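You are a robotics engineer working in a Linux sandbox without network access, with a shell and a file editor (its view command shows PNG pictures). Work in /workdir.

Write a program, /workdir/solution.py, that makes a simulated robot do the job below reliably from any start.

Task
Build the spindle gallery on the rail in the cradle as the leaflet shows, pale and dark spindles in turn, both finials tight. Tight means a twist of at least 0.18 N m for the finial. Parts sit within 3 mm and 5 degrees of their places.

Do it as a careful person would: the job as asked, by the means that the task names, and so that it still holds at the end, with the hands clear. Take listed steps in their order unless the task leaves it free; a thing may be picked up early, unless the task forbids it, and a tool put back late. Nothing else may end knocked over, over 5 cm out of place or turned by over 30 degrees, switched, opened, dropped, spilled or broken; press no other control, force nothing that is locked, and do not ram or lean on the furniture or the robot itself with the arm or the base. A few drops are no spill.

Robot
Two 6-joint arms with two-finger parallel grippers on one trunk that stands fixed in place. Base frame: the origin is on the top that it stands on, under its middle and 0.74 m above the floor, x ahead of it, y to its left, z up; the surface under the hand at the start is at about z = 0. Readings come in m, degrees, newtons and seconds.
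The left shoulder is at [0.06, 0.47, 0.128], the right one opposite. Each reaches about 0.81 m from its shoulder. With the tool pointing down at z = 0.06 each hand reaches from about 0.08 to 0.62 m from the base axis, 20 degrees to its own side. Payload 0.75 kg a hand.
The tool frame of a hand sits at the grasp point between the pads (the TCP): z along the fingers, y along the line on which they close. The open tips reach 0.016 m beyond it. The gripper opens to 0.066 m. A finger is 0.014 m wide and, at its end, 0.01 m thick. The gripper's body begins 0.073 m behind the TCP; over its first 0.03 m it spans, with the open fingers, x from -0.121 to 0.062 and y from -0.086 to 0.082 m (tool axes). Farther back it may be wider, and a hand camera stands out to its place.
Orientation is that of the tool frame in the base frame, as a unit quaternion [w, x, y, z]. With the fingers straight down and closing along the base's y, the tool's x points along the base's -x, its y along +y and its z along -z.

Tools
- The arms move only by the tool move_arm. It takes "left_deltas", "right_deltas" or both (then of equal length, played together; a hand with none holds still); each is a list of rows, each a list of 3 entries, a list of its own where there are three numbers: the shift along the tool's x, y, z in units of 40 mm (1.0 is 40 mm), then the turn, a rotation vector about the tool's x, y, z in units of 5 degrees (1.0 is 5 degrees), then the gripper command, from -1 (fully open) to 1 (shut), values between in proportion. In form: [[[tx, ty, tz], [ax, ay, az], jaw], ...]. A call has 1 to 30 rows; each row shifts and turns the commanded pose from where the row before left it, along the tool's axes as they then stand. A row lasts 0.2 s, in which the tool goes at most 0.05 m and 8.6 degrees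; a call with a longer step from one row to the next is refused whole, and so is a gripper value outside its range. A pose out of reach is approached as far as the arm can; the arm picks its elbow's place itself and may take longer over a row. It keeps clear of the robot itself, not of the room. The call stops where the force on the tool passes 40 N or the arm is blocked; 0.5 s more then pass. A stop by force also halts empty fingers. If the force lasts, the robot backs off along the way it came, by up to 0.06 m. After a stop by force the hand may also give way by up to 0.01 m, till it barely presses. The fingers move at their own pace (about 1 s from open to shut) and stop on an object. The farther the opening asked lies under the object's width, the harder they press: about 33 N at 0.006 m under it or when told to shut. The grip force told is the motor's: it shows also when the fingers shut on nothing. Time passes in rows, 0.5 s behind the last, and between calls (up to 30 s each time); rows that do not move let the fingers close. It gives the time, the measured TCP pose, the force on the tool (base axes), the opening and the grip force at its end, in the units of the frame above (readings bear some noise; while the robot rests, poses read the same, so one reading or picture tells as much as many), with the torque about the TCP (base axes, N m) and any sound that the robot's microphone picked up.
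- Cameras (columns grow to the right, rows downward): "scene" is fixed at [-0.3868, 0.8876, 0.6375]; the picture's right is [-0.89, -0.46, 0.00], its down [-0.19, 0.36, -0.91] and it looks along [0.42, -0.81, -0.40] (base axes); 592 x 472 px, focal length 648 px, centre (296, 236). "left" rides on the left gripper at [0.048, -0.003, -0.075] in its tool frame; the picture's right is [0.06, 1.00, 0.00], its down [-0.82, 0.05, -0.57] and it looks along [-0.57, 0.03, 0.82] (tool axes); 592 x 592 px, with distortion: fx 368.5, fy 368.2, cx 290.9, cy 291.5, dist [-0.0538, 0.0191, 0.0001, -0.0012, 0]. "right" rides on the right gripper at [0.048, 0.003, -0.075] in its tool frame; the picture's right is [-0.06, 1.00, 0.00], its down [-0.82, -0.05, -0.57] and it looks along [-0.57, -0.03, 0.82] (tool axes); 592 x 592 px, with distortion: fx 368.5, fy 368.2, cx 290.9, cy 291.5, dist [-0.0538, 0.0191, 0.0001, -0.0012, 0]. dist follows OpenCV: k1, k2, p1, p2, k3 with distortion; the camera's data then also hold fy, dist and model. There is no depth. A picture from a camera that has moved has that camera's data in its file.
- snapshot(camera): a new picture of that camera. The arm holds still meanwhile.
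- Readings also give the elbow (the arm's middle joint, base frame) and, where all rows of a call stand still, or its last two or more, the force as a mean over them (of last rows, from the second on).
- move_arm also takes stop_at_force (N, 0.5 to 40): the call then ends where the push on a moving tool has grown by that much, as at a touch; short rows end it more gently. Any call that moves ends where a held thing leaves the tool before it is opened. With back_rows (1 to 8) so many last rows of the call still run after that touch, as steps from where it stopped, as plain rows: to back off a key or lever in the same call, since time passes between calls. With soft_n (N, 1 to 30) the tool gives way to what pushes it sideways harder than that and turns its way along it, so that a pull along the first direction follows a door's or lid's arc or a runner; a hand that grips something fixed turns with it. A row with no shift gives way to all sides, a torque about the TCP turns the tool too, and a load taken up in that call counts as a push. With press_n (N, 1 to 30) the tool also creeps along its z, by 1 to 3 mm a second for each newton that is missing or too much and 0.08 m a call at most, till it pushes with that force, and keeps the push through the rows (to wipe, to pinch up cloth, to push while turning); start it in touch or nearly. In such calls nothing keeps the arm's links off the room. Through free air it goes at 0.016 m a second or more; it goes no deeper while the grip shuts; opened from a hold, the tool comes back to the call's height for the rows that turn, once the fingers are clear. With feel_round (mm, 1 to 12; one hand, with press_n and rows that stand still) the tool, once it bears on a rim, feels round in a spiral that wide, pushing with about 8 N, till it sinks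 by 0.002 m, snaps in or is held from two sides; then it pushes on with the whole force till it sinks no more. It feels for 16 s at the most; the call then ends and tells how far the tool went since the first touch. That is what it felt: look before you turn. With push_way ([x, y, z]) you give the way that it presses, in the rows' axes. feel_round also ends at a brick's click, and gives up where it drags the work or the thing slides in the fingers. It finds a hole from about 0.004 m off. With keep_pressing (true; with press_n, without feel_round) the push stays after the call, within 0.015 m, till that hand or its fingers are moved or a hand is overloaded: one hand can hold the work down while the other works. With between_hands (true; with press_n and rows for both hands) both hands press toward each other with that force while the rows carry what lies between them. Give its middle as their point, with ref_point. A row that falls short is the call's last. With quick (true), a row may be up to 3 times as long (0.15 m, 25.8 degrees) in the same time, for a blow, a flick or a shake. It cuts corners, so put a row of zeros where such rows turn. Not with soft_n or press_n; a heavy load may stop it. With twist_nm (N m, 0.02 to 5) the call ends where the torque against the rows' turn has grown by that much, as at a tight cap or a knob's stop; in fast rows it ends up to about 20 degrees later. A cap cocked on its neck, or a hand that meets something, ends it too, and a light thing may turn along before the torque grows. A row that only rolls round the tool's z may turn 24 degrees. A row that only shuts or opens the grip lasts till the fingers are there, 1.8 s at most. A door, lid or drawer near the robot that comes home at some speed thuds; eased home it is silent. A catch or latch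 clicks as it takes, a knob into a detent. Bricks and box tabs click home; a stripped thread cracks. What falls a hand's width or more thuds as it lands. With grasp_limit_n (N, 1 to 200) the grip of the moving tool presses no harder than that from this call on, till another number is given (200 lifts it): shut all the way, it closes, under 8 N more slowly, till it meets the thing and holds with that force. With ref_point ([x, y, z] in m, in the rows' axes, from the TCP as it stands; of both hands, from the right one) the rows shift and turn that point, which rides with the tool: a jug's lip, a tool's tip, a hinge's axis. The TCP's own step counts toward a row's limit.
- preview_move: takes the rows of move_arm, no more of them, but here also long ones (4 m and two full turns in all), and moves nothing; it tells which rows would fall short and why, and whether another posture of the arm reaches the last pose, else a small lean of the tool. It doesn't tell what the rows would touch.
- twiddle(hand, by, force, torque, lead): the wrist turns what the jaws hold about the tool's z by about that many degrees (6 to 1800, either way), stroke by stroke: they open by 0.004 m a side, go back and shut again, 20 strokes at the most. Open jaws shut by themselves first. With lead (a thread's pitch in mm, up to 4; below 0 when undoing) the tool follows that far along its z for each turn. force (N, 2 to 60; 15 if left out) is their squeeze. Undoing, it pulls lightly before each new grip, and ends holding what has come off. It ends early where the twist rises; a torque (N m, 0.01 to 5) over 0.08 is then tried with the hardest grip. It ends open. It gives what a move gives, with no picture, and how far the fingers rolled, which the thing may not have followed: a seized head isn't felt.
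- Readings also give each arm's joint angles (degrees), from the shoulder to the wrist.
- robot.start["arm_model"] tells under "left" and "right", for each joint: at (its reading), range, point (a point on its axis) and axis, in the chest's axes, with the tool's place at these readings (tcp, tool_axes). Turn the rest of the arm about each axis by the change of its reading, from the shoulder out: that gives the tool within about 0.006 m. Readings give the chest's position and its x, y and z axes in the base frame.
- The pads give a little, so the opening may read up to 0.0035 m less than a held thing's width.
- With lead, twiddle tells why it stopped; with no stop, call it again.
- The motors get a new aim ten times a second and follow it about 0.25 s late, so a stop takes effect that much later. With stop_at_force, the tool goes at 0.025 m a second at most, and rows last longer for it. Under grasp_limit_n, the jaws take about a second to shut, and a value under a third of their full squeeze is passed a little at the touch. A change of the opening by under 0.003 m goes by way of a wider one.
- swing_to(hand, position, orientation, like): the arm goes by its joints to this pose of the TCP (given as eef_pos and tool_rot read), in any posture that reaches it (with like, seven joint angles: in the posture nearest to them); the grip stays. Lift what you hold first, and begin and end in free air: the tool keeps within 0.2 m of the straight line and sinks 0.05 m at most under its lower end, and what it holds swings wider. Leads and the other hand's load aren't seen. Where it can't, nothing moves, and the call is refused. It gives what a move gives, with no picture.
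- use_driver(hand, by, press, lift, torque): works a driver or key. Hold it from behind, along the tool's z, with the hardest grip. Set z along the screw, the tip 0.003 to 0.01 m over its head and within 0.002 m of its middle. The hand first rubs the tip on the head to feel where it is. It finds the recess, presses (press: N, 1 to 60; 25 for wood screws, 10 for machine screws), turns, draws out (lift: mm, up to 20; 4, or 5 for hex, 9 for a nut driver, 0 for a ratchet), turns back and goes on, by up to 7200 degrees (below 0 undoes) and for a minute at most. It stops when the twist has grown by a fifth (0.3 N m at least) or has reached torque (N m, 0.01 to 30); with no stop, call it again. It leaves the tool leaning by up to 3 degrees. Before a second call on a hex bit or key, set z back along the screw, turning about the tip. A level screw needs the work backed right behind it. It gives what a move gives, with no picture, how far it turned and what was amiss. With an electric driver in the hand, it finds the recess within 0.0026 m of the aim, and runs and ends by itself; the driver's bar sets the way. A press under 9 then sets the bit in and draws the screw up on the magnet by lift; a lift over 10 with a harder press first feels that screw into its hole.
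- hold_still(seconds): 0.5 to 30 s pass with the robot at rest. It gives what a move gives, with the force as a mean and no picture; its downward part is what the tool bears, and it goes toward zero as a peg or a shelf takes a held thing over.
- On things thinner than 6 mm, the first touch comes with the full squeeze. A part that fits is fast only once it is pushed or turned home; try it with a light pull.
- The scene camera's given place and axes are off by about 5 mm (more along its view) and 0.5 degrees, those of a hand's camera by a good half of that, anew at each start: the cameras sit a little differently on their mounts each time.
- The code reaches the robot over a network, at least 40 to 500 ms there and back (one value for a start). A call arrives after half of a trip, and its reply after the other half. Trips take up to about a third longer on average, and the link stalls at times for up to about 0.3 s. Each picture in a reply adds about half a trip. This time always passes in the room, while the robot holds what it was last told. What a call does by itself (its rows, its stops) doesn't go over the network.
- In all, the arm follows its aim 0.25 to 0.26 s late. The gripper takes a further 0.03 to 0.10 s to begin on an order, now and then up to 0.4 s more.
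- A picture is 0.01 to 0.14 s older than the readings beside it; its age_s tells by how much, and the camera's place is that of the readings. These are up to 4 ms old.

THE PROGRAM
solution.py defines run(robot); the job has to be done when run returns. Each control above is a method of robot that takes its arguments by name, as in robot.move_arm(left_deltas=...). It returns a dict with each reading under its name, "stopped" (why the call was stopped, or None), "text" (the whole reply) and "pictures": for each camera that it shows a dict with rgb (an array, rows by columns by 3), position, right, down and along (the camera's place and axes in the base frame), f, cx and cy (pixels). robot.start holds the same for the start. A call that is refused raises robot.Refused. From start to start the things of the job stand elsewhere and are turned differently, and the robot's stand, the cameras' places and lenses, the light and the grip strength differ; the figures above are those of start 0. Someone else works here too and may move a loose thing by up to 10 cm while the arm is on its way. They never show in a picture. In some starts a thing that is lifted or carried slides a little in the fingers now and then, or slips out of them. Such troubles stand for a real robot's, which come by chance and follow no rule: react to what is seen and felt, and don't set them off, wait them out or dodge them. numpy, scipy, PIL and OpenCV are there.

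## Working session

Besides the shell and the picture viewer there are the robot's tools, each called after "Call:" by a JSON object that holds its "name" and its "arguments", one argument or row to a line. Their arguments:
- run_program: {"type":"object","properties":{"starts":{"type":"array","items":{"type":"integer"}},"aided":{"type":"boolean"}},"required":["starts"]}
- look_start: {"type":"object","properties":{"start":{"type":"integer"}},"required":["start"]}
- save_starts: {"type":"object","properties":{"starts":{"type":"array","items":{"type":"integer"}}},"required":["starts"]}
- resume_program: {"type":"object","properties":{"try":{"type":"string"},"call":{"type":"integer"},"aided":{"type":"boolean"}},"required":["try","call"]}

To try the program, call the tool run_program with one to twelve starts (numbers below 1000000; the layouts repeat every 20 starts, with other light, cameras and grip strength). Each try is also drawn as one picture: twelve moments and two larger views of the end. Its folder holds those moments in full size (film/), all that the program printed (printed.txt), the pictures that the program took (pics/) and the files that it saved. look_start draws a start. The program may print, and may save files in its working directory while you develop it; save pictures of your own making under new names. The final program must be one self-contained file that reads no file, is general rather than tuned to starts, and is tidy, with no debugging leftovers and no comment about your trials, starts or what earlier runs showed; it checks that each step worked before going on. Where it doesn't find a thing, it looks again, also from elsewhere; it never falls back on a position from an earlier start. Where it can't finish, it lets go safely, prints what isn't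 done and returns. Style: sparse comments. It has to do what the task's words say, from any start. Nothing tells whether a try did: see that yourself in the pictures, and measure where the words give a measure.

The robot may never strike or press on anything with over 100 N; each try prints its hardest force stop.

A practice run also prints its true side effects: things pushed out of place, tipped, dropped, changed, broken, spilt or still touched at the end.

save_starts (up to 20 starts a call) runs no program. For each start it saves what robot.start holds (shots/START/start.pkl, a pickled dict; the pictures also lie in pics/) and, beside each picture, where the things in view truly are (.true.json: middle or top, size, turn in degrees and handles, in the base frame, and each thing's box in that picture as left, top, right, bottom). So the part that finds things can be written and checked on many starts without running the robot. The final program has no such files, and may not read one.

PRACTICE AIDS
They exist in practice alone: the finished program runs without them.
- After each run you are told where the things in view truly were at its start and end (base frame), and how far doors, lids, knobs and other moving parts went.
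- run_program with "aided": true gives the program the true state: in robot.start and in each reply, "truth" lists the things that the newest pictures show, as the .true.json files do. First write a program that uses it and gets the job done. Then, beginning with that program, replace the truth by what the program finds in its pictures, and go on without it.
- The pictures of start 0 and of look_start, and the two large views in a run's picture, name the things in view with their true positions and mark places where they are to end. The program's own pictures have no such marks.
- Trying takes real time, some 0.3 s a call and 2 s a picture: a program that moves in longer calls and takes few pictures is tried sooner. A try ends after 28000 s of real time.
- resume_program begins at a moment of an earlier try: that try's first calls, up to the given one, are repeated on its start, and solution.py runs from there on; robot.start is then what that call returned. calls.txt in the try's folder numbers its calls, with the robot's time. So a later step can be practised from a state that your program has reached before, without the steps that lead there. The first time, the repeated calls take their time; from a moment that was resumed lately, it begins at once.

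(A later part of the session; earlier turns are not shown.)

View /tmp/m.png

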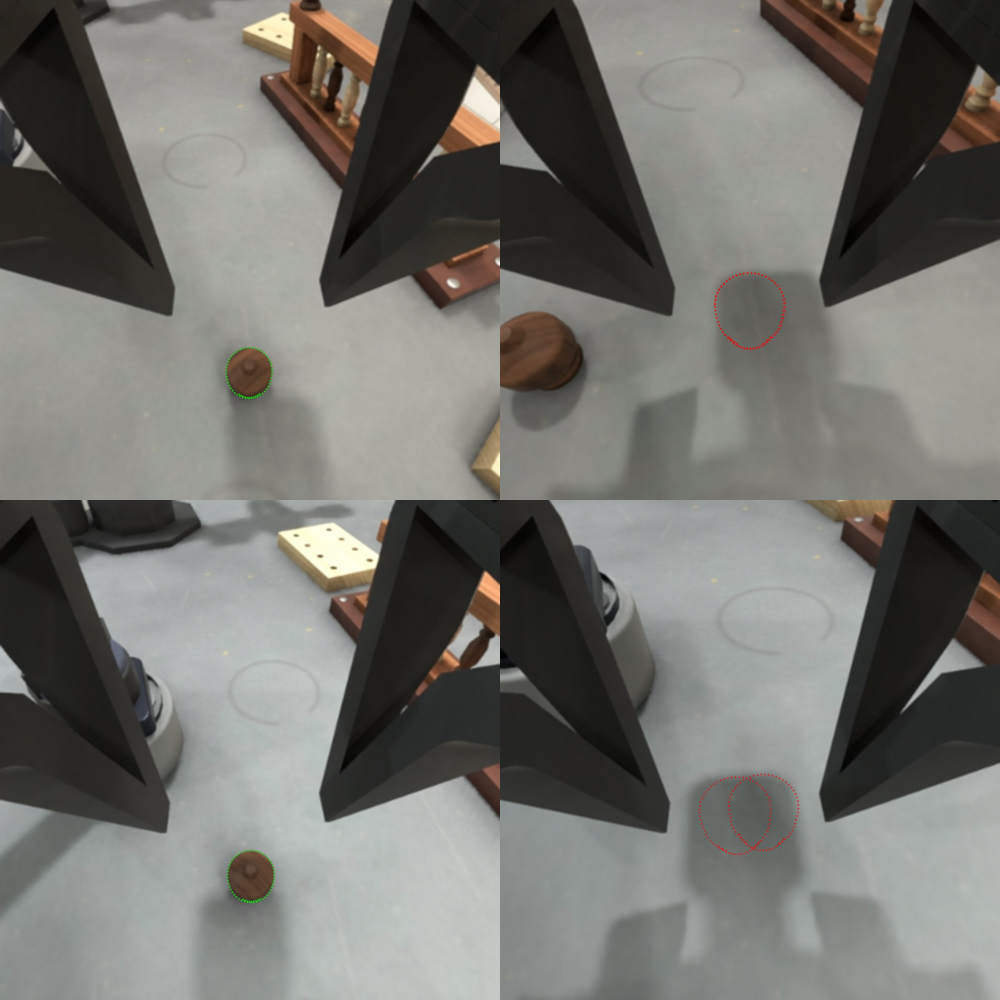

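Call:
{"name": "run_program", "arguments": {
  "starts": [122,133,134,135,137,138,139,140,146,151,132,136]
}}

```text
start 122: the program ran to its end; ended at 1093 s after 543 calls; force stops 0; side effects: none; picture: runs/024_start122/film.png
truly, at the start (base frame, m): top rail middle [0.458, -0.119, 0.008], turned -85.0 degrees; pale spindle middle [0.266, 0.274, 0.047], turned -122.0 degrees; dark spindle middle [0.228, 0.213, 0.047], turned -122.0 degrees; pale spindle middle [0.247, 0.244, 0.047], turned -122.0 degrees; dark spindle middle [0.209, 0.183, 0.047], turned -122.0 degrees; pale spindle middle [0.275, 0.183, 0.047], turned -122.0 degrees; dark spindle middle [0.314, 0.244, 0.047], turned -122.0 degrees; pale spindle middle [0.295, 0.214, 0.047], turned -122.0 degrees; corner post middle [0.406, -0.37, 0.054], turned -117.0 degrees; corner post middle [0.374, -0.432, 0.054], turned -117.0 degrees; finial middle [0.221, -0.45, 0.018], turned 32.0 degrees; finial middle [0.168, -0.274, 0.018], turned 161.0 degrees; spindle rack middle [0.261, 0.214, 0.01], turned -122.0 degrees; bottom rail middle [0.34, -0.088, 0.018], turned -90.0 degrees; post rack middle [0.39, -0.401, 0.01], turned -117.0 degrees; leaflet middle [0.603, -0.117, 0.133], turned -91.0 degrees
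truly, at the end (base frame, m): top rail middle [0.34, -0.088, 0.091], turned -90.0 degrees; dark spindle middle [0.34, -0.028, 0.055], turned -149.0 degrees; pale spindle middle [0.34, -0.058, 0.055], turned -92.0 degrees; dark spindle middle [0.34, -0.088, 0.055], turned -135.0 degrees; pale spindle middle [0.34, 0.002, 0.055], turned -90.0 degrees; corner post middle [0.34, -0.216, 0.062], turned -92.0 degrees; corner post middle [0.34, 0.04, 0.062], turned -2.0 degrees; finial middle [0.34, -0.216, 0.117], turned 49.0 degrees; finial middle [0.34, 0.04, 0.117], turned 140.0 degrees; post rack middle [0.39, -0.401, 0.01], turned -117.0 degrees; spindle rack middle [0.258, 0.216, 0.01], turned -121.0 degrees
! shifted 36 pale held 0.82 [ 1.  -0.  -2.3 -0.5  0.6  0. ]
! shifted 180 finial  0.71 [-0.8  0.5 -0.8  0.3  0.4 -0. ]
! shifted 182 finial  0.74 [-0.6  0.4 -0.7  0.3  0.5 -0. ]
real 1473 cpu 202 looks 196

start 133: the program ran to its end; ended at 844 s after 527 calls; force stops 0; side effects: none; picture: runs/024_start133/film.png
truly, at the start (base frame, m): top rail middle [0.38, -0.009, 0.008], turned -90.0 degrees; pale spindle middle [0.129, 0.278, 0.047], turned -78.0 degrees; dark spindle middle [0.144, 0.208, 0.047], turned -78.0 degrees; pale spindle middle [0.137, 0.243, 0.047], turned -78.0 degrees; dark spindle middle [0.152, 0.173, 0.047], turned -78.0 degrees; pale spindle middle [0.199, 0.22, 0.047], turned -78.0 degrees; dark spindle middle [0.184, 0.29, 0.047], turned -78.0 degrees; pale spindle middle [0.192, 0.255, 0.047], turned -78.0 degrees; corner post middle [0.373, -0.292, 0.054], turned -108.0 degrees; corner post middle [0.352, -0.358, 0.054], turned -108.0 degrees; finial middle [0.097, -0.097, 0.018], turned -143.0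 degrees; bottom rail middle [0.29, -0.038, 0.018], turned -90.0 degrees; leaflet middle [0.546, -0.014, 0.133], turned -85.0 degrees; spindle rack middle [0.168, 0.231, 0.01], turned -78.0 degrees; post rack middle [0.362, -0.325, 0.01], turned -108.0 degrees
truly, at the end (base frame, m): top rail middle [0.29, -0.038, 0.091], turned -90.0 degrees; pale spindle middle [0.29, -0.128, 0.055], turned -106.0 degrees; dark spindle middle [0.29, 0.022, 0.055], turned -90.0 degrees; pale spindle middle [0.29, -0.068, 0.055], turned -76.0 degrees; dark spindle middle [0.29, -0.038, 0.055], turned -89.0 degrees; pale spindle middle [0.29, 0.052, 0.055], turned -149.0 degrees; dark spindle middle [0.29, -0.098, 0.055], turned -135.0 degrees; pale spindle middle [0.29, -0.008, 0.055], turned -59.0 degrees; corner post middle [0.291, -0.166, 0.062], turned -91.0 degrees; corner post middle [0.29, 0.09, 0.062], turned -2.0 degrees; finial middle [0.291, -0.166, 0.117], turned 24.0 degrees; finial middle [0.29, 0.09, 0.117], turned -166.0 degrees; post rack middle [0.36, -0.325, 0.01], turned -106.0 degrees; spindle rack middle [0.167, 0.239, 0.01], turned -79.0 degrees; guide disc middle [0.36, -0.768, 0.006], turned -90.0 degrees
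! shifted 20 post held 0.81 [ 1.5 -0.4 -0.8 -0.2  2.4  0.4]
! shifted 125 top rail held 0.79 [-1.   0.   1.2 -0.1 -2.9 -0.2]
! tenons
real 1339 cpu 189 looks 186

start 134: the program ran to its end; ended at 826 s after 549 calls; force stops 0; side effects: none; picture: runs/024_start134/film.png
truly, at the start (base frame, m): top rail middle [0.212, 0.305, 0.008], turned 85.0 degrees; pale spindle middle [0.055, 0.21, 0.047], turned -98.0 degrees; dark spindle middle [0.046, 0.139, 0.047], turned -98.0 degrees; pale spindle middle [0.05, 0.175, 0.047], turned -98.0 degrees; dark spindle middle [0.041, 0.103, 0.047], turned -98.0 degrees; pale spindle middle [0.101, 0.131, 0.047], turned -98.0 degrees; dark spindle middle [0.111, 0.203, 0.047], turned -98.0 degrees; pale spindle middle [0.106, 0.167, 0.047], turned -98.0 degrees; corner post middle [0.173, -0.298, 0.054], turned -93.0 degrees; corner post middle [0.17, -0.368, 0.054], turned -93.0 degrees; finial middle [0.031, -0.331, 0.018], turned 98.0 degrees; finial middle [0.367, -0.249, 0.018], turned -62.0 degrees; leaflet middle [0.456, 0.006, 0.133], turned -92.0 degrees; bottom rail middle [0.19, -0.038, 0.018], turned -90.0 degrees; spindle rack middle [0.076, 0.153, 0.01], turned -98.0 degrees; post rack middle [0.171, -0.333, 0.01], turned -93.0 degrees
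truly, at the end (base frame, m): top rail middle [0.19, -0.038, 0.091], turned 90.0 degrees; pale spindle middle [0.19, -0.128, 0.055], turned -89.0 degrees; dark spindle middle [0.19, -0.038, 0.055], turned -123.0 degrees; pale spindle middle [0.19, -0.068, 0.055], turned -89.0 degrees; dark spindle middle [0.19, 0.022, 0.055], turned 108.0 degrees; pale spindle middle [0.19, 0.052, 0.055], turned -149.0 degrees; dark spindle middle [0.19, -0.098, 0.055], turned -104.0 degrees; pale spindle middle [0.19, -0.008, 0.055], turned -75.0 degrees; corner post middle [0.19, 0.091, 0.062], turned -92.0 degrees; corner post middle [0.19, -0.166, 0.062], turned -92.0 degrees; finial middle [0.19, -0.166, 0.117], turned 84.0 degrees; finial middle [0.19, 0.091, 0.118], turned -86.0 degrees; post rack middle [0.17, -0.335, 0.01], turned -93.0 degrees
! shifted 21 post held 0.77 [-0.9 -0.   0.2  0.   2.3  0. ]
! shifted 22 post held 0.83 [-0.3 -0.   0.1 -0.   3.   0.1]
! shifted 33 post held 0.95 [-0.   0.1 -2.9  0.2 -0.6  0. ]
real 1327 cpu 179 looks 194

start 135: the program ran to its end; ended at 854 s after 560 calls; force stops 0; side effects: none; picture: runs/024_start135/film.png
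truly, at the start (base frame, m): top rail middle [0.129, -0.033, 0.008], turned -85.0 degrees; pale spindle middle [0.063, 0.29, 0.047], turned -56.0 degrees; dark spindle middle [0.103, 0.23, 0.047], turned -56.0 degrees; pale spindle middle [0.083, 0.26, 0.047], turned -56.0 degrees; dark spindle middle [0.123, 0.2, 0.047], turned -56.0 degrees; pale spindle middle [0.149, 0.261, 0.047], turned -56.0 degrees; dark spindle middle [0.109, 0.321, 0.047], turned -56.0 degrees; pale spindle middle [0.129, 0.291, 0.047], turned -56.0 degrees; corner post middle [0.19, -0.282, 0.054], turned -79.0 degrees; corner post middle [0.204, -0.351, 0.054], turned -79.0 degrees; finial middle [0.362, -0.04, 0.018], turned 172.0 degrees; finial middle [0.004, -0.304, 0.018], turned 172.0 degrees; bottom rail middle [0.24, -0.038, 0.018], turned -90.0 degrees; leaflet middle [0.506, 0.074, 0.133], turned -91.0 degrees; spindle rack middle [0.116, 0.261, 0.01], turned -56.0 degrees; post rack middle [0.197, -0.317, 0.01], turned -79.0 degrees
truly, at the end (base frame, m): top rail middle [0.24, -0.037, 0.091], turned -90.0 degrees; pale spindle middle [0.24, -0.127, 0.055], turned -57.0 degrees; dark spindle middle [0.24, -0.097, 0.055], turned -77.0 degrees; pale spindle middle [0.24, -0.067, 0.055], turned -90.0 degrees; dark spindle middle [0.24, 0.023, 0.055], turned -75.0 degrees; pale spindle middle [0.24, 0.053, 0.055], turned -89.0 degrees; dark spindle middle [0.24, -0.037, 0.055], turned -76.0 degrees; pale spindle middle [0.24, -0.007, 0.055], turned -76.0 degrees; corner post middle [0.24, -0.166, 0.062], turned -2.0 degrees; corner post middle [0.24, 0.091, 0.062], turned -1.0 degrees; finial middle [0.24, 0.091, 0.117], turned 124.0 degrees; finial middle [0.24, -0.166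, 0.117], turned 127.0 degrees; post rack middle [0.196, -0.317, 0.01], turned -79.0 degrees; spindle rack middle [0.114, 0.265, 0.01], turned -56.0 degrees; guide disc middle [0.31, -0.768, 0.006], turned -90.0 degrees
real 1275 cpu 162 looks 179

start 137: the program ran to its end; ended at 935 s after 490 calls; force stops 0; side effects: none; picture: runs/024_start137/film.png
truly, at the start (base frame, m): top rail middle [0.4, 0.01, 0.008], turned -85.0 degrees; pale spindle middle [0.331, 0.389, 0.047], turned -89.0 degrees; dark spindle middle [0.333, 0.317, 0.047], turned -89.0 degrees; pale spindle middle [0.332, 0.353, 0.047], turned -89.0 degrees; dark spindle middle [0.333, 0.281, 0.047], turned -89.0 degrees; pale spindle middle [0.389, 0.318, 0.047], turned -89.0 degrees; dark spindle middle [0.387, 0.39, 0.047], turned -89.0 degrees; pale spindle middle [0.388, 0.354, 0.047], turned -89.0 degrees; corner post middle [0.39, -0.207, 0.054], turned -94.0 degrees; corner post middle [0.385, -0.277, 0.054], turned -94.0 degrees; finial middle [0.2, -0.025, 0.018], turned 28.0 degrees; finial middle [0.136, -0.26, 0.018], turned -79.0 degrees; bottom rail middle [0.29, 0.012, 0.018], turned -90.0 degrees; leaflet middle [0.549, -0.065, 0.133], turned -87.0 degrees; spindle rack middle [0.36, 0.335, 0.01], turned -89.0 degrees; post rack middle [0.388, -0.242, 0.01], turned -94.0 degrees
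truly, at the end (base frame, m): top rail middle [0.29, 0.012, 0.091], turned -90.0 degrees; pale spindle middle [0.29, -0.078, 0.055], turned -103.0 degrees; dark spindle middle [0.29, 0.073, 0.055], turned -149.0 degrees; pale spindle middle [0.29, 0.043, 0.055], turned -59.0 degrees; dark spindle middle [0.29, 0.012, 0.055], turned -89.0 degrees; pale spindle middle [0.29, -0.018, 0.055], turned -50.0 degrees; dark spindle middle [0.29, -0.048, 0.055], turned -168.0 degrees; pale spindle middle [0.29, 0.103, 0.055], turned -90.0 degrees; corner post middle [0.29, 0.14, 0.062], turned -2.0 degrees; corner post middle [0.29, -0.116, 0.062], turned -2.0 degrees; finial middle [0.29, 0.14, 0.117], turned 84.0 degrees; finial middle [0.29, -0.116, 0.117], turned -76.0 degrees; spindle rack middle [0.355, 0.336, 0.01], turned -89.0 degrees; post rack middle [0.387, -0.243, 0.01], turned -95.0 degrees; guide disc middle [0.36, -0.718, 0.006], turned -90.0 degrees; rubber drum middle [0.36, -0.818, 0.025], turned -90.0 degrees
! shifted 15 post held 0.83 [ 0.4 -0.   0.1 -0.   1.5 -0.1]
! shifted 22 post  0.91 [ 0.6 -0.1 -0.5  0.1  1.6  0. ]
real 1314 cpu 163 looks 179

start 138: the program ran to its end; ended at 829 s after 576 calls; force stops 0; side effects: none; picture: runs/024_start138/film.png
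truly, at the start (base frame, m): top rail middle [0.398, -0.043, 0.008], turned -87.0 degrees; pale spindle middle [0.143, 0.306, 0.047], turned -86.0 degrees; dark spindle middle [0.149, 0.234, 0.047], turned -86.0 degrees; pale spindle middle [0.146, 0.27, 0.047], turned -86.0 degrees; dark spindle middle [0.151, 0.198, 0.047], turned -86.0 degrees; pale spindle middle [0.205, 0.238, 0.047], turned -86.0 degrees; dark spindle middle [0.199, 0.31, 0.047], turned -86.0 degrees; pale spindle middle [0.202, 0.274, 0.047], turned -86.0 degrees; corner post middle [0.215, -0.314, 0.054], turned -82.0 degrees; corner post middle [0.225, -0.384, 0.054], turned -82.0 degrees; finial middle [0.345, -0.217, 0.018], turned 117.0 degrees; finial middle [0.435, -0.31, 0.018], turned 54.0 degrees; bottom rail middle [0.29, -0.038, 0.018], turned -90.0 degrees; spindle rack middle [0.175, 0.254, 0.01], turned -86.0 degrees; leaflet middle [0.543, 0.032, 0.133], turned -94.0 degrees; post rack middle [0.22, -0.349, 0.01], turned -82.0 degrees
truly, at the end (base frame, m): top rail middle [0.29, -0.038, 0.091], turned -90.0 degrees; pale spindle middle [0.29, -0.128, 0.055], turned -101.0 degrees; dark spindle middle [0.29, 0.022, 0.055], turned -103.0 degrees; pale spindle middle [0.29, -0.068, 0.055], turned -76.0 degrees; dark spindle middle [0.29, -0.038, 0.055], turned -90.0 degrees; dark spindle middle [0.29, -0.098, 0.055], turned -103.0 degrees; pale spindle middle [0.29, -0.008, 0.055], turned -109.0 degrees; corner post middle [0.29, -0.166, 0.062], turned -1.0 degrees; corner post middle [0.29, 0.09, 0.062], turned -1.0 degrees; finial middle [0.29, 0.09, 0.117], turned 177.0 degrees; finial middle [0.29, -0.166, 0.117], turned 52.0 degrees; post rack middle [0.218,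 -0.346, 0.01], turned -83.0 degrees; spindle rack middle [0.174, 0.255, 0.01], turned -85.0 degrees; guide disc middle [0.36, -0.768, 0.006], turned -90.0 degrees
! shifted 16 post held 0.76 [-0.1  0.  -2.4 -0.1 -0.1  0. ]
! shifted 22 post held 0.83 [-0.1 -0.1  0.2 -0.   3.  -0. ]
! shifted 187 finial  0.77 [-0.7  0.6 -1.   0.3  0.3 -0. ]
! shifted 189 finial  0.77 [-0.7  0.4 -0.2  0.2  0.4 -0. ]
real 1328 cpu 185 looks 202

start 139: the program ran to its end; ended at 920 s after 511 calls; force stops 0; side effects: none; picture: runs/024_start139/film.png
truly, at the start (base frame, m): top rail middle [0.426, 0.015, 0.008], turned -94.0 degrees; pale spindle middle [0.401, 0.374, 0.047], turned -94.0 degrees; dark spindle middle [0.396, 0.302, 0.047], turned -94.0 degrees; pale spindle middle [0.398, 0.338, 0.047], turned -94.0 degrees; dark spindle middle [0.393, 0.266, 0.047], turned -94.0 degrees; pale spindle middle [0.452, 0.298, 0.047], turned -94.0 degrees; dark spindle middle [0.457, 0.37, 0.047], turned -94.0 degrees; pale spindle middle [0.454, 0.334, 0.047], turned -94.0 degrees; corner post middle [0.331, -0.281, 0.054], turned -95.0 degrees; corner post middle [0.325, -0.351, 0.054], turned -95.0 degrees; finial middle [0.215, -0.114, 0.018], turned 122.0 degrees; finial middle [0.272, -0.145, 0.018], turned 3.0 degrees; bottom rail middle [0.34, 0.012, 0.018], turned -90.0 degrees; spindle rack middle [0.425, 0.318, 0.01], turned -94.0 degrees; leaflet middle [0.587, 0.0, 0.133], turned -86.0 degrees; post rack middle [0.328, -0.316, 0.01], turned -95.0 degrees
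truly, at the end (base frame, m): top rail middle [0.34, 0.012, 0.091], turned -90.0 degrees; pale spindle middle [0.34, -0.078, 0.055], turned -104.0 degrees; dark spindle middle [0.34, 0.072, 0.055], turned -149.0 degrees; pale spindle middle [0.34, -0.018, 0.055], turned -75.0 degrees; dark spindle middle [0.34, 0.012, 0.055], turned -90.0 degrees; pale spindle middle [0.34, 0.102, 0.055], turned -166.0 degrees; dark spindle middle [0.34, -0.048, 0.055], turned -167.0 degrees; pale spindle middle [0.34, 0.042, 0.055], turned -59.0 degrees; corner post middle [0.34, 0.14, 0.062], turned 89.0 degrees; corner post middle [0.34, -0.117, 0.062], turned -2.0 degrees; finial middle [0.34, 0.14, 0.117], turned 59.0 degrees; finial middle [0.34, -0.117, 0.117], turned 19.0 degrees; post rack middle [0.328, -0.316, 0.01], turned -95.0 degrees; spindle rack middle [0.423, 0.32, 0.01], turned -93.0 degrees; guide disc middle [0.41, -0.718, 0.006], turned -90.0 degrees
! shifted 20 post  0.94 [ 0.6  0.  -0.3  0.2  0.9  0. ]
! shifted 65 pale held 0.64 [-3.5 -0.1  3.4  0.3 -7.4  0. ]
! shifted 169 finial  0.65 [-0.3  0.5 -0.3  0.3  0.2  0. ]
! shifted 172 finial  0.76 [-0.1  0.4 -0.2  0.4  0.1  0. ]
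! shifted 174 finial  0.8 [-0.3  0.5 -0.4  0.4  0.2  0. ]
real 1339 cpu 172 looks 186

start 140: the program ran to its end; ended at 811 s after 510 calls; force stops 0; side effects: none; picture: runs/024_start140/film.png
truly, at the start (base frame, m): top rail middle [0.324, -0.176, 0.008], turned -102.0 degrees; pale spindle middle [0.158, 0.212, 0.047], turned -65.0 degrees; dark spindle middle [0.188, 0.147, 0.047], turned -65.0 degrees; pale spindle middle [0.173, 0.18, 0.047], turned -65.0 degrees; dark spindle middle [0.203, 0.114, 0.047], turned -65.0 degrees; pale spindle middle [0.239, 0.17, 0.047], turned -65.0 degrees; dark spindle middle [0.209, 0.236, 0.047], turned -65.0 degrees; pale spindle middle [0.224, 0.203, 0.047], turned -65.0 degrees; corner post middle [0.218, -0.329, 0.054], turned -125.0 degrees; corner post middle [0.177, -0.386, 0.054], turned -125.0 degrees; finial middle [0.057, -0.258, 0.018], turned 67.0 degrees; finial middle [0.124, -0.104, 0.018], turned -138.0 degrees; leaflet middle [0.512, -0.12, 0.133], turned -90.0 degrees; bottom rail middle [0.24, -0.088, 0.018], turned -90.0 degrees; spindle rack middle [0.206, 0.175, 0.01], turned -65.0 degrees; post rack middle [0.197, -0.357, 0.01], turned -125.0 degrees
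truly, at the end (base frame, m): top rail middle [0.24, -0.088, 0.091], turned -90.0 degrees; pale spindle middle [0.24, -0.178, 0.055], turned -120.0 degrees; dark spindle middle [0.24, -0.088, 0.055], turned -90.0 degrees; dark spindle middle [0.24, -0.148, 0.055], turned -58.0 degrees; dark spindle middle [0.24, -0.028, 0.055], turned -104.0 degrees; pale spindle middle [0.24, -0.058, 0.055], turned -90.0 degrees; corner post middle [0.24, 0.04, 0.062], turned -92.0 degrees; corner post middle [0.24, -0.216, 0.062], turned -92.0 degrees; finial middle [0.24, -0.216, 0.117], turned 44.0 degrees; finial middle [0.24, 0.04, 0.117], turned 159.0 degrees; post rack middle [0.196, -0.358, 0.01], turned -125.0 degrees; spindle rack middle [0.206, 0.177, 0.01], turned -65.0 degrees; leaflet middle [0.512, -0.12, 0.133], turned -90.0 degrees
real 1282 cpu 176 looks 184

start 146: the program ran to its end; ended at 965 s after 626 calls; force stops 0; side effects: none; picture: runs/024_start146/film.png
truly, at the start (base frame, m): top rail middle [0.292, -0.083, 0.008], turned -106.0 degrees; pale spindle middle [0.06, 0.341, 0.047], turned -98.0 degrees; dark spindle middle [0.05, 0.269, 0.047], turned -98.0 degrees; pale spindle middle [0.055, 0.305, 0.047], turned -98.0 degrees; dark spindle middle [0.045, 0.234, 0.047], turned -98.0 degrees; pale spindle middle [0.105, 0.262, 0.047], turned -98.0 degrees; dark spindle middle [0.115, 0.333, 0.047], turned -98.0 degrees; pale spindle middle [0.11, 0.297, 0.047], turned -98.0 degrees; corner post middle [0.181, -0.276, 0.054], turned -85.0 degrees; corner post middle [0.187, -0.346, 0.054], turned -85.0 degrees; finial middle [0.02, -0.287, 0.018], turned 35.0 degrees; leaflet middle [0.462, -0.062, 0.133], turned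 -89.0 degrees; bottom rail middle [0.19, -0.038, 0.018], turned -90.0 degrees; spindle rack middle [0.08, 0.283, 0.01], turned -98.0 degrees; post rack middle [0.184, -0.311, 0.01], turned -85.0 degrees
truly, at the end (base frame, m): top rail middle [0.19, -0.038, 0.091], turned -90.0 degrees; pale spindle middle [0.19, 0.052, 0.055], turned -104.0 degrees; dark spindle middle [0.19, -0.098, 0.055], turned -90.0 degrees; pale spindle middle [0.19, -0.068, 0.055], turned -179.0 degrees; dark spindle middle [0.19, 0.022, 0.055], turned -89.0 degrees; pale spindle middle [0.19, -0.128, 0.055], turned -88.0 degrees; dark spindle middle [0.19, -0.038, 0.055], turned -121.0 degrees; pale spindle middle [0.19, -0.008, 0.055], turned -76.0 degrees; corner post middle [0.19, 0.09, 0.062], turned -91.0 degrees; corner post middle [0.191, -0.167, 0.062], turned -2.0 degrees; finial middle [0.191, -0.167, 0.117], turned 0.0 degrees; finial middle [0.19, 0.09, 0.117], turned 93.0 degrees; post rack middle [0.182, -0.311, 0.01], turned -85.0 degrees; spindle rack middle [0.08, 0.284, 0.01], turned -97.0 degrees; guide disc middle [0.26, -0.768, 0.006], turned -90.0 degrees
! shifted 84 pale held 0.74 [-0.3  0.3  1.8  0.1 -2.8 -0. ]
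! shifted 120 dark held 0.83 [-2.  -0.5  3.7 -0.7 -3.1 -0. ]
real 1424 cpu 195 looks 199

start 151: the program ran to its end; ended at 854 s after 521 calls; force stops 0; side effects: none; picture: runs/024_start151/film.png
truly, at the start (base frame, m): top rail middle [0.298, -0.012, 0.008], turned -95.0 degrees; pale spindle middle [0.048, 0.228, 0.047], turned -94.0 degrees; dark spindle middle [0.043, 0.156, 0.047], turned -94.0 degrees; pale spindle middle [0.045, 0.192, 0.047], turned -94.0 degrees; dark spindle middle [0.04, 0.12, 0.047], turned -94.0 degrees; pale spindle middle [0.099, 0.153, 0.047], turned -94.0 degrees; dark spindle middle [0.103, 0.225, 0.047], turned -94.0 degrees; pale spindle middle [0.101, 0.189, 0.047], turned -94.0 degrees; corner post middle [0.212, -0.324, 0.054], turned -119.0 degrees; corner post middle [0.178, -0.385, 0.054], turned -119.0 degrees; finial middle [0.329, -0.338, 0.018], turned -167.0 degrees; finial middle [0.002, -0.321, 0.018], turned -34.0 degrees; leaflet middle [0.442, -0.054, 0.133], turned -92.0 degrees; bottom rail middle [0.19, -0.088, 0.018], turned -90.0 degrees; post rack middle [0.195, -0.354, 0.01], turned -119.0 degrees; spindle rack middle [0.072, 0.172, 0.01], turned -94.0 degrees
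truly, at the end (base frame, m): top rail middle [0.19, -0.087, 0.091], turned -90.0 degrees; pale spindle middle [0.19, -0.117, 0.055], turned -90.0 degrees; dark spindle middle [0.19, -0.087, 0.055], turned -104.0 degrees; pale spindle middle [0.19, -0.057, 0.055], turned -90.0 degrees; dark spindle middle [0.19, -0.027, 0.055], turned -166.0 degrees; pale spindle middle [0.19, -0.177, 0.055], turned 90.0 degrees; dark spindle middle [0.19, -0.147, 0.055], turned -77.0 degrees; pale spindle middle [0.19, 0.003, 0.055], turned -90.0 degrees; corner post middle [0.19, 0.041, 0.062], turned -92.0 degrees; corner post middle [0.19, -0.215, 0.062], turned -92.0 degrees; finial middle [0.191, -0.215, 0.117], turned -101.0 degrees; finial middle [0.19, 0.041, 0.117], turned -81.0 degrees; post rack middle [0.194, -0.355, 0.01], turned -119.0 degrees
real 1310 cpu 191 looks 185

start 132: the program ran to its end; ended at 771 s after 475 calls; force stops 0; side effects: none; picture: runs/024_start132/film.png
truly, at the start (base frame, m): top rail middle [0.143, -0.133, 0.008], turned -96.0 degrees; pale spindle middle [0.129, 0.277, 0.047], turned -61.0 degrees; dark spindle middle [0.164, 0.214, 0.047], turned -61.0 degrees; pale spindle middle [0.146, 0.245, 0.047], turned -61.0 degrees; dark spindle middle [0.181, 0.182, 0.047], turned -61.0 degrees; pale spindle middle [0.213, 0.241, 0.047], turned -61.0 degrees; dark spindle middle [0.178, 0.304, 0.047], turned -61.0 degrees; pale spindle middle [0.195, 0.272, 0.047], turned -61.0 degrees; corner post middle [0.211, -0.357, 0.054], turned -97.0 degrees; corner post middle [0.202, -0.427, 0.054], turned -97.0 degrees; finial middle [0.329, -0.442, 0.018], turned -61.0 degrees; finial middle [0.466, -0.286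, 0.018], turned 124.0 degrees; leaflet middle [0.437, -0.03, 0.133], turned -84.0 degrees; bottom rail middle [0.24, -0.088, 0.018], turned -90.0 degrees; spindle rack middle [0.18, 0.243, 0.01], turned -61.0 degrees; post rack middle [0.206, -0.392, 0.01], turned -97.0 degrees
truly, at the end (base frame, m): top rail middle [0.241, -0.085, 0.098], turned -90.0 degrees; pale spindle middle [0.24, -0.178, 0.055], turned -90.0 degrees; dark spindle middle [0.24, -0.087, 0.055], turned -91.0 degrees; pale spindle middle [0.24, -0.118, 0.055], turned -90.0 degrees; dark spindle middle [0.241, -0.027, 0.055], turned -101.0 degrees; pale spindle middle [0.241, 0.003, 0.055], turned -90.0 degrees; dark spindle middle [0.24, -0.148, 0.055], turned -104.0 degrees; pale spindle middle [0.241, -0.057, 0.055], turned -90.0 degrees; corner post middle [0.24, -0.215, 0.062], turned 0.0 degrees; corner post middle [0.241, 0.041, 0.062], turned -1.0 degrees; finial middle [0.242, 0.044, 0.118], turned -29.0 degrees; finial middle [0.466, -0.286, 0.018], turned 124.0 degrees; post rack middle [0.206, -0.393, 0.01], turned -97.0 degrees; spindle rack middle [0.18, 0.246, 0.01], turned -61.0 degrees; guide disc middle [0.31, -0.818, 0.006], turned -90.0 degrees
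! shifted 105 dark held 0.78 [-1.4  0.3  2.1  0.2 -1.3 -0. ]
! Trouble: there is no way to bring the finial to its seat
! Trouble: there is no way to bring the finial to its seat
! Trouble: there is no way to bring the finial to its seat
! Trouble: there is no way to bring the finial to its seat
! Trouble: there is no way to bring the finial to its seat
! Trouble: there is no way to bring the finial to its seat
! Trouble: there is no way to bring the finial to its seat
Not done: finial
real 1253 cpu 200 looks 162

start 136: the program ran to its end; ended at 902 s after 541 calls; force stops 0; side effects: none; picture: runs/024_start136/film.png
truly, at the start (base frame, m): top rail middle [0.337, -0.048, 0.008], turned -99.0 degrees; pale spindle middle [0.123, 0.237, 0.047], turned -56.0 degrees; dark spindle middle [0.163, 0.177, 0.047], turned -56.0 degrees; pale spindle middle [0.143, 0.207, 0.047], turned -56.0 degrees; dark spindle middle [0.183, 0.148, 0.047], turned -56.0 degrees; pale spindle middle [0.21, 0.209, 0.047], turned -56.0 degrees; dark spindle middle [0.17, 0.268, 0.047], turned -56.0 degrees; pale spindle middle [0.19, 0.238, 0.047], turned -56.0 degrees; corner post middle [0.192, -0.375, 0.054], turned -91.0 degrees; corner post middle [0.191, -0.445, 0.054], turned -91.0 degrees; finial middle [0.121, -0.109, 0.018], turned 131.0 degrees; finial middle [0.134, -0.308, 0.018], turned 36.0 degrees; leaflet middle [0.499, -0.151, 0.133], turned -92.0 degrees; bottom rail middle [0.24, -0.088, 0.018], turned -90.0 degrees; spindle rack middle [0.177, 0.208, 0.01], turned -56.0 degrees; post rack middle [0.191, -0.41, 0.01], turned -91.0 degrees
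truly, at the end (base frame, m): top rail middle [0.24, -0.088, 0.091], turned -90.0 degrees; pale spindle middle [0.24, -0.177, 0.055], turned -90.0 degrees; dark spindle middle [0.24, -0.087, 0.055], turned -76.0 degrees; pale spindle middle [0.24, -0.117, 0.055], turned -88.0 degrees; dark spindle middle [0.24, -0.147, 0.055], turned -57.0 degrees; pale spindle middle [0.24, 0.003, 0.055], turned -64.0 degrees; dark spindle middle [0.24, -0.027, 0.055], turned -88.0 degrees; pale spindle middle [0.24, -0.057, 0.055], turned -59.0 degrees; corner post middle [0.24, 0.041, 0.062], turned -2.0 degrees; corner post middle [0.24, -0.215, 0.062], turned -2.0 degrees; finial middle [0.24, 0.041, 0.117], turned 96.0 degrees; finial middle [0.24, -0.215, 0.117], turned 32.0 degrees; post rack middle [0.191, -0.411, 0.01], turned -91.0 degrees; spindle rack middle [0.176, 0.212, 0.01], turned -56.0 degrees; leaflet middle [0.499, -0.151, 0.133], turned -92.0 degrees; guide disc middle [0.31, -0.818, 0.006], turned -90.0 degrees
! shifted 14 post held 0.91 [  1.    0.1 -17.1   0.3   0.1  -0.3]
! shifted 21 post held 0.92 [-0.5  0.1  0.1  0.4  2.1 -0.1]
! shifted 22 post held 0.87 [-0.4  0.   0.3  0.1  1.6 -0. ]
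! retry post [[-2.8, 1.3, 11.3]]
real 1327 cpu 176 looks 191
```

```bash
cd /workdir; cp -r src /tmp/src_024; awk '/## top rail/{f=1} f' runs/024_start132/dbg.txt | head -110 | cut -c1-235
```

```text
## top rail right 0.6 lean 0 [ 0.  0. 91.]
   send l 20  -> [298.1 471.6 290.3] F [-3.2, -0.3, -2.5] w 23.3 
   send r 19  -> [ 137.  -133.   146.5] F [0.1, 1.1, 2.9] w 32.3 
   send r 1  -> [ 137.6 -133.   145.5] F [-0.3, -0.2, 2.9] w 42.2 
look 108 right t 454.6 at [ 137.9 -132.3  145.9] w 42.2
   fit 108 top rail  1.0 [1. 1.] 171 step [ 1.64  0.3  -0.91  0.03  0.12 -0.01] sd [1.02 0.07 0.77 0.31 0.31 0.06]
   send r 8  -> [ 139.8 -130.7   55.8] F [0.5, 0.3, 2.1] w 42.2 
look 109 right t 457.6 at [ 139.8 -131.    55.6] w 42.2
   fit 109 top rail  1.0 [1. 1.] 229 step [ 0.58  0.13  0.21 -0.01  0.01 -0.02] sd [1.02 0.05 0.3  0.3  0.22 0.04]
   send r 2  -> [ 139.1 -131.1   33.8] F [0.5, 0.5, 3.3] w 42.2 
look 110 right t 459.3 at [ 138.8 -130.7   32.9] w 42.2
   fit 110 top rail  1.0 [1. 1.] 251 step [ 0.12  0.32 -0.23  0.    0.02  0.02] sd [0.99 0.05 0.19 0.29 0.17 0.04]
   send r 1  -> [ 137.6 -131.5   20.9] F [1.2, 1.6, 2.2] w 42.2 
look 111 right t 460.7 at [ 137.6 -131.4   20.9] w 42.2
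   fit 111 top rail  1.0 [1. 1.] 264 step [ 0.2  -0.08  0.48 -0.03 -0.02 -0.04] sd [0.94 0.04 0.14 0.28 0.14 0.03]
   send r 1 {'grasp_limit_n': 200} -> [ 137.8 -131.7   19.3] F [1.3, 0.4, 5.0] w 23.2 
   send r 3  -> [ 138.2 -131.4   35.2] F [-1.0, -0.4, -5.1] w 23.2 
   send r 3  -> [ 138.4 -130.9   70.7] F [-0.3, 0.0, -4.9] w 23.2 
look 112 right t 465.4 at [ 138.5 -131.    71. ] w 23.2
   fit 112 top rail held 0.99 [0.99 0.89] 265 step [ 0.35 -0.02 -0.11  0.24  0.08  0.25] sd [0.99 0.16 0.19 1.41 0.15 0.03] local [  0.93  -0.02 -11.37   0.41   0.12  -0.36]
   send r 9  -> [234.9 -91.6 150.8] F [-2.6, -4.7, -2.4] w 23.2 
look 113 right t 468.6 at [235.3 -91.4 150.6] w 23.2
   fit 113 top rail held 0.92 [0.92 0.98] 265 step [ 0.03 -0.04 -0.04 -0.23 -0.01  0.01] sd [0.81 0.12 0.16 1.05 0.13 0.03] local [  0.96  -0.06 -11.41   0.18   0.11  -0.35]
   fit 113 rail  0.98 [0.98 0.99] 50 step [ 1.15 -0.38  0.58 -0.1  -0.18  0.17] sd [1.33 0.25 1.49 0.23 0.18 0.16]
   send r 3  -> [199.4 -88.6 147.1] F [2.8, 7.3, -1.1] w 23.2 
look 114 right t 470.8 at [199.1 -88.9 147.4] w 23.2
   fit 114 top rail held 0.93 [0.93 0.99] 243 step [-0.01 -0.01 -0.04 -0.08 -0.   -0.  ] sd [0.71 0.1  0.15 0.87 0.12 0.03] local [  0.95  -0.07 -11.45   0.1    0.11  -0.35]
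   fit 114 rail  0.93 [0.93 0.89] 279 step [-0.77 -0.06  0.29 -0.2   0.04 -0.23] sd [0.2  0.14 0.29 0.09 0.13 0.08]
   send r 6  -> [269.2 -90.9 148.3] F [-4.0, -5.5, -2.6] w 23.2 
look 115 right t 473.6 at [269.2 -90.8 148.1] w 23.2
   fit 115 top rail held 0.96 [0.96 0.99] 209 step [ 0.05 -0.    0.03 -0.03  0.    0.01] sd [0.64 0.09 0.18 0.76 0.12 0.04] local [  1.    -0.07 -11.42   0.07   0.11  -0.34]
   fit 115 rail  0.88 [0.88 0.84] 323 step [ 0.21  0.19  0.2   0.09 -0.08  0.03] sd [0.18 0.14 0.4  0.09 0.12 0.09]
   send r 5  -> [233.9 -89.9 139.3] F [3.5, 5.7, -0.1] w 23.2 
look 116 right t 476.2 at [233.8 -89.9 139.4] w 23.2
   fit 116 top rail held 0.92 [0.92 0.98] 265 step [ 0.   -0.    0.02 -0.03  0.01  0.02] sd [0.6  0.08 0.14 0.68 0.11 0.03] local [  1.    -0.08 -11.4    0.04   0.12  -0.33]
   fit 116 rail  1.0 [1. 1.] 50 step [ 0.25 -0.18  0.15 -0.03 -0.04  0.09] sd [0.58 0.13 0.6  0.14 0.12 0.14]
##   hover [[0.3, 1.3, 36.7], [0.3, 0.1, 36.9]]
   send r 1  -> [235.4 -89.9 132.7] F [0.8, 0.3, 2.3] w 23.2 
look 117 right t 477.9 at [235.3 -89.9 132.2] w 23.2
   fit 117 top rail held 0.94 [0.94 0.99] 265 step [ 0.03 -0.01 -0.02 -0.01 -0.    0.01] sd [0.57 0.08 0.14 0.63 0.1  0.03] local [  1.03  -0.08 -11.42   0.03   0.12  -0.33]
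   fit 117 rail  1.0 [1. 1.] 51 step [-0.08  0.07 -0.05  0.01  0.02 -0.01] sd [0.58 0.13 0.61 0.14 0.13 0.11]
##   hover [[0.4, -1.4, 29.9], [0.4, -0.1, 29.7]]
   send r 1  -> [233.8 -89.5 133.2] F [4.0, 6.7, -1.8] w 23.2 
look 118 right t 479.8 at [233.7 -89.8 133.6] w 23.2
   fit 118 top rail held 0.94 [0.94 0.99] 265 step [ 0.03 -0.01  0.   -0.02  0.01  0.  ] sd [0.56 0.07 0.13 0.59 0.1  0.03] local [  1.07  -0.08 -11.42   0.01   0.12  -0.32]
   fit 118 rail  1.0 [1. 1.] 51 step [ 0.06 -0.16  0.06 -0.02 -0.02 -0.02] sd [0.59 0.13 0.62 0.14 0.13 0.1 ]
##   hover [[0.6, 1.3, 31.1], [0.6, 0.4, 31.3]]
   send r 1  -> [234.2 -89.5 133.4] F [-3.0, -5.7, -1.8] w 23.2 
look 119 right t 481.5 at [234.2 -89.6 133.3] w 23.2
   fit 119 top rail held 0.92 [0.92 0.98] 265 step [-0.   -0.   -0.02 -0.01 -0.01  0.01] sd [0.54 0.07 0.13 0.56 0.1  0.03] local [  1.06  -0.08 -11.44  -0.     0.11  -0.32]
   fit 119 rail  1.0 [1. 1.] 51 step [-0.01  0.18 -0.01  0.02  0.   -0.  ] sd [0.59 0.13 0.63 0.14 0.13 0.09]
##   hover [[0.8, 0.6, 30.9], [0.8, -0.3, 30.9]]
   send r 10 {'stop_at_force': 14} -> [235.4 -89.2 121.8] F [0.6, 1.0, 1.9] w 23.2 
look 120 right t 485.1 at [235.5 -89.1 122. ] w 23.2
   fit 120 top rail held 0.94 [0.94 0.99] 265 step [ 0.    0.   -0.03 -0.02 -0.01  0.01] sd [0.53 0.07 0.13 0.54 0.1  0.03] local [  1.07  -0.08 -11.47  -0.02   0.1   -0.31]
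   fit 120 rail  1.0 [1. 1.] 52 step [ 0.09 -0.17  0.01 -0.02 -0.02  0.01] sd [0.63 0.14 0.65 0.15 0.13 0.09]
##   pushed [[1.2, -0.6, 19.6], [1.2, -1.2, 19.6]] True
   send r 19 {'stop_at_force': 14} -> [235.1 -88.5 101.3] F [-0.1, 1.2, 12.9] w 23.2 
look 121 right t 490.6 at [235.2 -88.8 101.8] w 23.2
   fit 121 top rail held 0.79 [0.89 0.69] 264 step [-0.11  0.01 -0.11 -0.02  0.4   0.01] sd [0.53 0.06 0.14 0.52 0.1  0.03] local [  0.96  -0.08 -11.57  -0.04   0.49  -0.3 ]
   fit 121 top rail held 0.86 [0.89 0.76] 263 step [-0.57  0.01 -0.1   0.01  0.34  0.02] sd [1.23 0.08 0.17 0.65 0.18 0.04] local [  0.49  -0.07 -11.57  -0.01   0.44  -0.29]
   fit 121 rail  1.0 [1. 1.] 125 step [-0.08 -0.15  0.16  0.   -0.   -0.05] sd [0.48 0.05 0.18 0.15 0.1  0.05]
##   pushed [[1.6, -0.5, -0.6], [1.6, -0.7, -1.2]] True
   send r 1  -> [234.7 -89.   99.2] F [0.4, 1.3, 3.0] w 34.3 
   send r 3  -> [235.7 -88.9 131.7] F [-0.9, 0.8, -3.0] w 34.3 
look 122 right t 494.6 at [235.8 -88.8 132. ] w 34.3
   fit 122 rail  0.83 [0.97 0.73] 387 step [-0.32 -0.09 -0.22  0.25  0.05 -0.04] sd [0.51 0.1  0.26 0.06 0.11 0.04]
   fit 122 top rail  0.71 [0.95 0.61] 233 step [ 0.09 -0.19 -0.41  0.05 -0.05  0.01] sd [0.51 0.05 0.26 0.3  0.16 0.04]
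   fit 122 top rail  0.73 [0.95 0.63] 232 step [ 0.11 -0.19 -0.44  0.05 -0.08  0.01] sd [0.59 0.06 0.27 0.41 0.18 0.04]
##   confirm top rail 0.7071522779660614 [ 0.  -0.1 -0.4  0.  -0.   0. ]
## finial right 8.1 lean 0 [120.  60.  18.]
   send r 12  -> [ 323.6 -442.8  145.9] F [-3.5, -0.4, -1.3] w 34.3 
   send r 1  -> [ 324.  -443.8  146.2] F [-3.7, 0.0, -1.6] w 47.9 
look 123 right t 503.4 at [ 324.5 -443.4  146.7] w 47.9
   fit 123 finial  0.98 [0.98 0.98] 62 step [ 0.62  0.81 -1.95  0.07  0.42 -0.23] sd [0.26 0.11 0.95 0.37 0.41 1.27]
   send r 7  -> [ 328.3 -443.6   65.7] F [-0.3, -0.1, 3.0] w 47.9 
look 124 right t 506.0 at [ 327.6 -443.7   64.7] w 47.9
   fit 124 finial  1.0 [1. 1.] 74 step [ 0.32  0.05 -1.35 -0.06  0.09 -0.11] sd [0.17 0.06 0.38 0.31 0.37 1.27]
   send r 2  -> [ 328.3 -443.    42.4] F [0.5, -1.4, 3.2] w 47.9 
look 125 right t 507.6 at [ 328.3 -443.1   42. ] w 47.9
   fit 125 finial  1.0 [1. 1.] 80 step [ 0.23 -0.13  0.27  0.03 -0.14  0.16] sd [0.13 0.05 0.23 0.26 0.32 1.19]
   send r 1  -> [ 328.  -443.3   30.5] F [-0.3, 0.9, 2.8] w 47.9 
look 126 right t 509.0 at [ 327.7 -443.3   30.3] w 47.9
   fit 126 finial  0.95 [0.95 0.98] 86 step [ 0.28  0.09  0.36  0.02 -0.06 -0.38] sd [0.13 0.05 0.19 0.23 0.3  1.14]
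   send r 1 {'grasp_limit_n': 200} -> [ 327.1 -443.8   28.7] F [-1.1, -0.4, 7.1] w 26.5 
   send r 3  -> [ 328.2 -443.5   44.3] F [0.2, 0.3, -4.1] w 26.5 
   send r 3  -> [ 327.5 -443.1   80.1] F [0.3, 0.8, -3.8] w 26.5 
look 127 right t 513.5 at [ 327.9 -443.    80.3] w 26.5
   fit 127 finial held 0.9 [0.9  0.97] 86 step [ 0.02 -0.16  0.09  0.32 -0.45 -0.  ] sd [0.16 0.06 0.21 0.47 0.55 0.14] local [  1.13  -0.16 -10.63   0.05  -0.65  -0.15]
   send r 29  -> [118.4  58.7  68.1] F [0.5, 1.4, 2.9] w 26.5 
look 128 right t 521.2 at [118.3  58.6  66.4] w 26.5
   fit 128 finial held 0.9 [0.9  0.96] 86 step [-0.1   0.    0.09 -0.06 -0.1   0.  ] sd [0.13 0.05 0.18 0.33 0.43 0.15] local [  1.03  -0.15 -10.55  -0.01  -0.76  -0.15]
   send r 4  -> [119.8  59.1  38.7] F [-0.1, -4.0, 1.2] w 26.5 
   send r 15 {'stop_at_force': 12} -> [120.4  60.5  29.5] F [0.5, -2.0, 1.1] w 26.5 stopped in row 12 (right hand): the force on the tool changed by as much as was asked; the commanded pose now lies on the row's li
   send r 1  -> [120.2  60.5  29.5] F [-1.3, -1.1, -0.2] w 41.5 
   send r 4  -> [120.6  62.9  82.1] F [0.4, -0.1, -3.8] w 41.5 
look 129 right t 529.0 at [120.3  62.9  82.4] w 41.5
   fit 129 finial  1.0 [1. 1.] 71 step [-0.65 -0.02 -0.15 -0.02 -0.08  0.13] sd [0.17 0.07 0.47 0.4  0.37 1.19]
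## finial left 0.1 lean 0 [128.   0. 117.]
   send r 25  -> [ 299.3 -473.6  291.3] F [4.2, -1.1, 2.9] w 41.5 
   send l 21  -> [120.4  57.7 145.5] F [0.3, -1.0, 2.7] w 23.3 
   send l 1  -> [120.2  57.9 144.9] F [0.8, -0.1, 2.4] w 47.7 
look 130 left t 543.5 at [120.   57.5 144.8] w 47.7
   fit 130 finial  0.98 [0.98 0.99] 62 step [ 0.94  0.1  -1.42  0.02  0.27 -0.13] sd [0.27 0.11 1.   0.32 0.38 1.27]
   send l 7  -> [122.5  59.   65.8] F [-0.1, -0.7, 2.1] w 47.7 
look 131 left t 546.2 at [122.9  59.2  65.5] w 47.7
   fit 131 finial  1.0 [1. 1.] 69 step [ 1.2  -0.13 -0.59 -0.04 -0.2   0.11] sd [0.2  0.07 0.42 0.29 0.37 1.29]
   send l 2  -> [121.5  58.9  43.1] F [0.5, -1.1, 2.0] w 47.7 
look 132 left t 547.8 at [121.8  58.6  43.3] w 47.7
   fit 132 finial  1.0 [1. 1.] 75 step [ 0.59 -0.03  0.29 -0.06 -0.18  0.25] sd [0.16 0.05 0.26 0.25 0.33 1.27]
```

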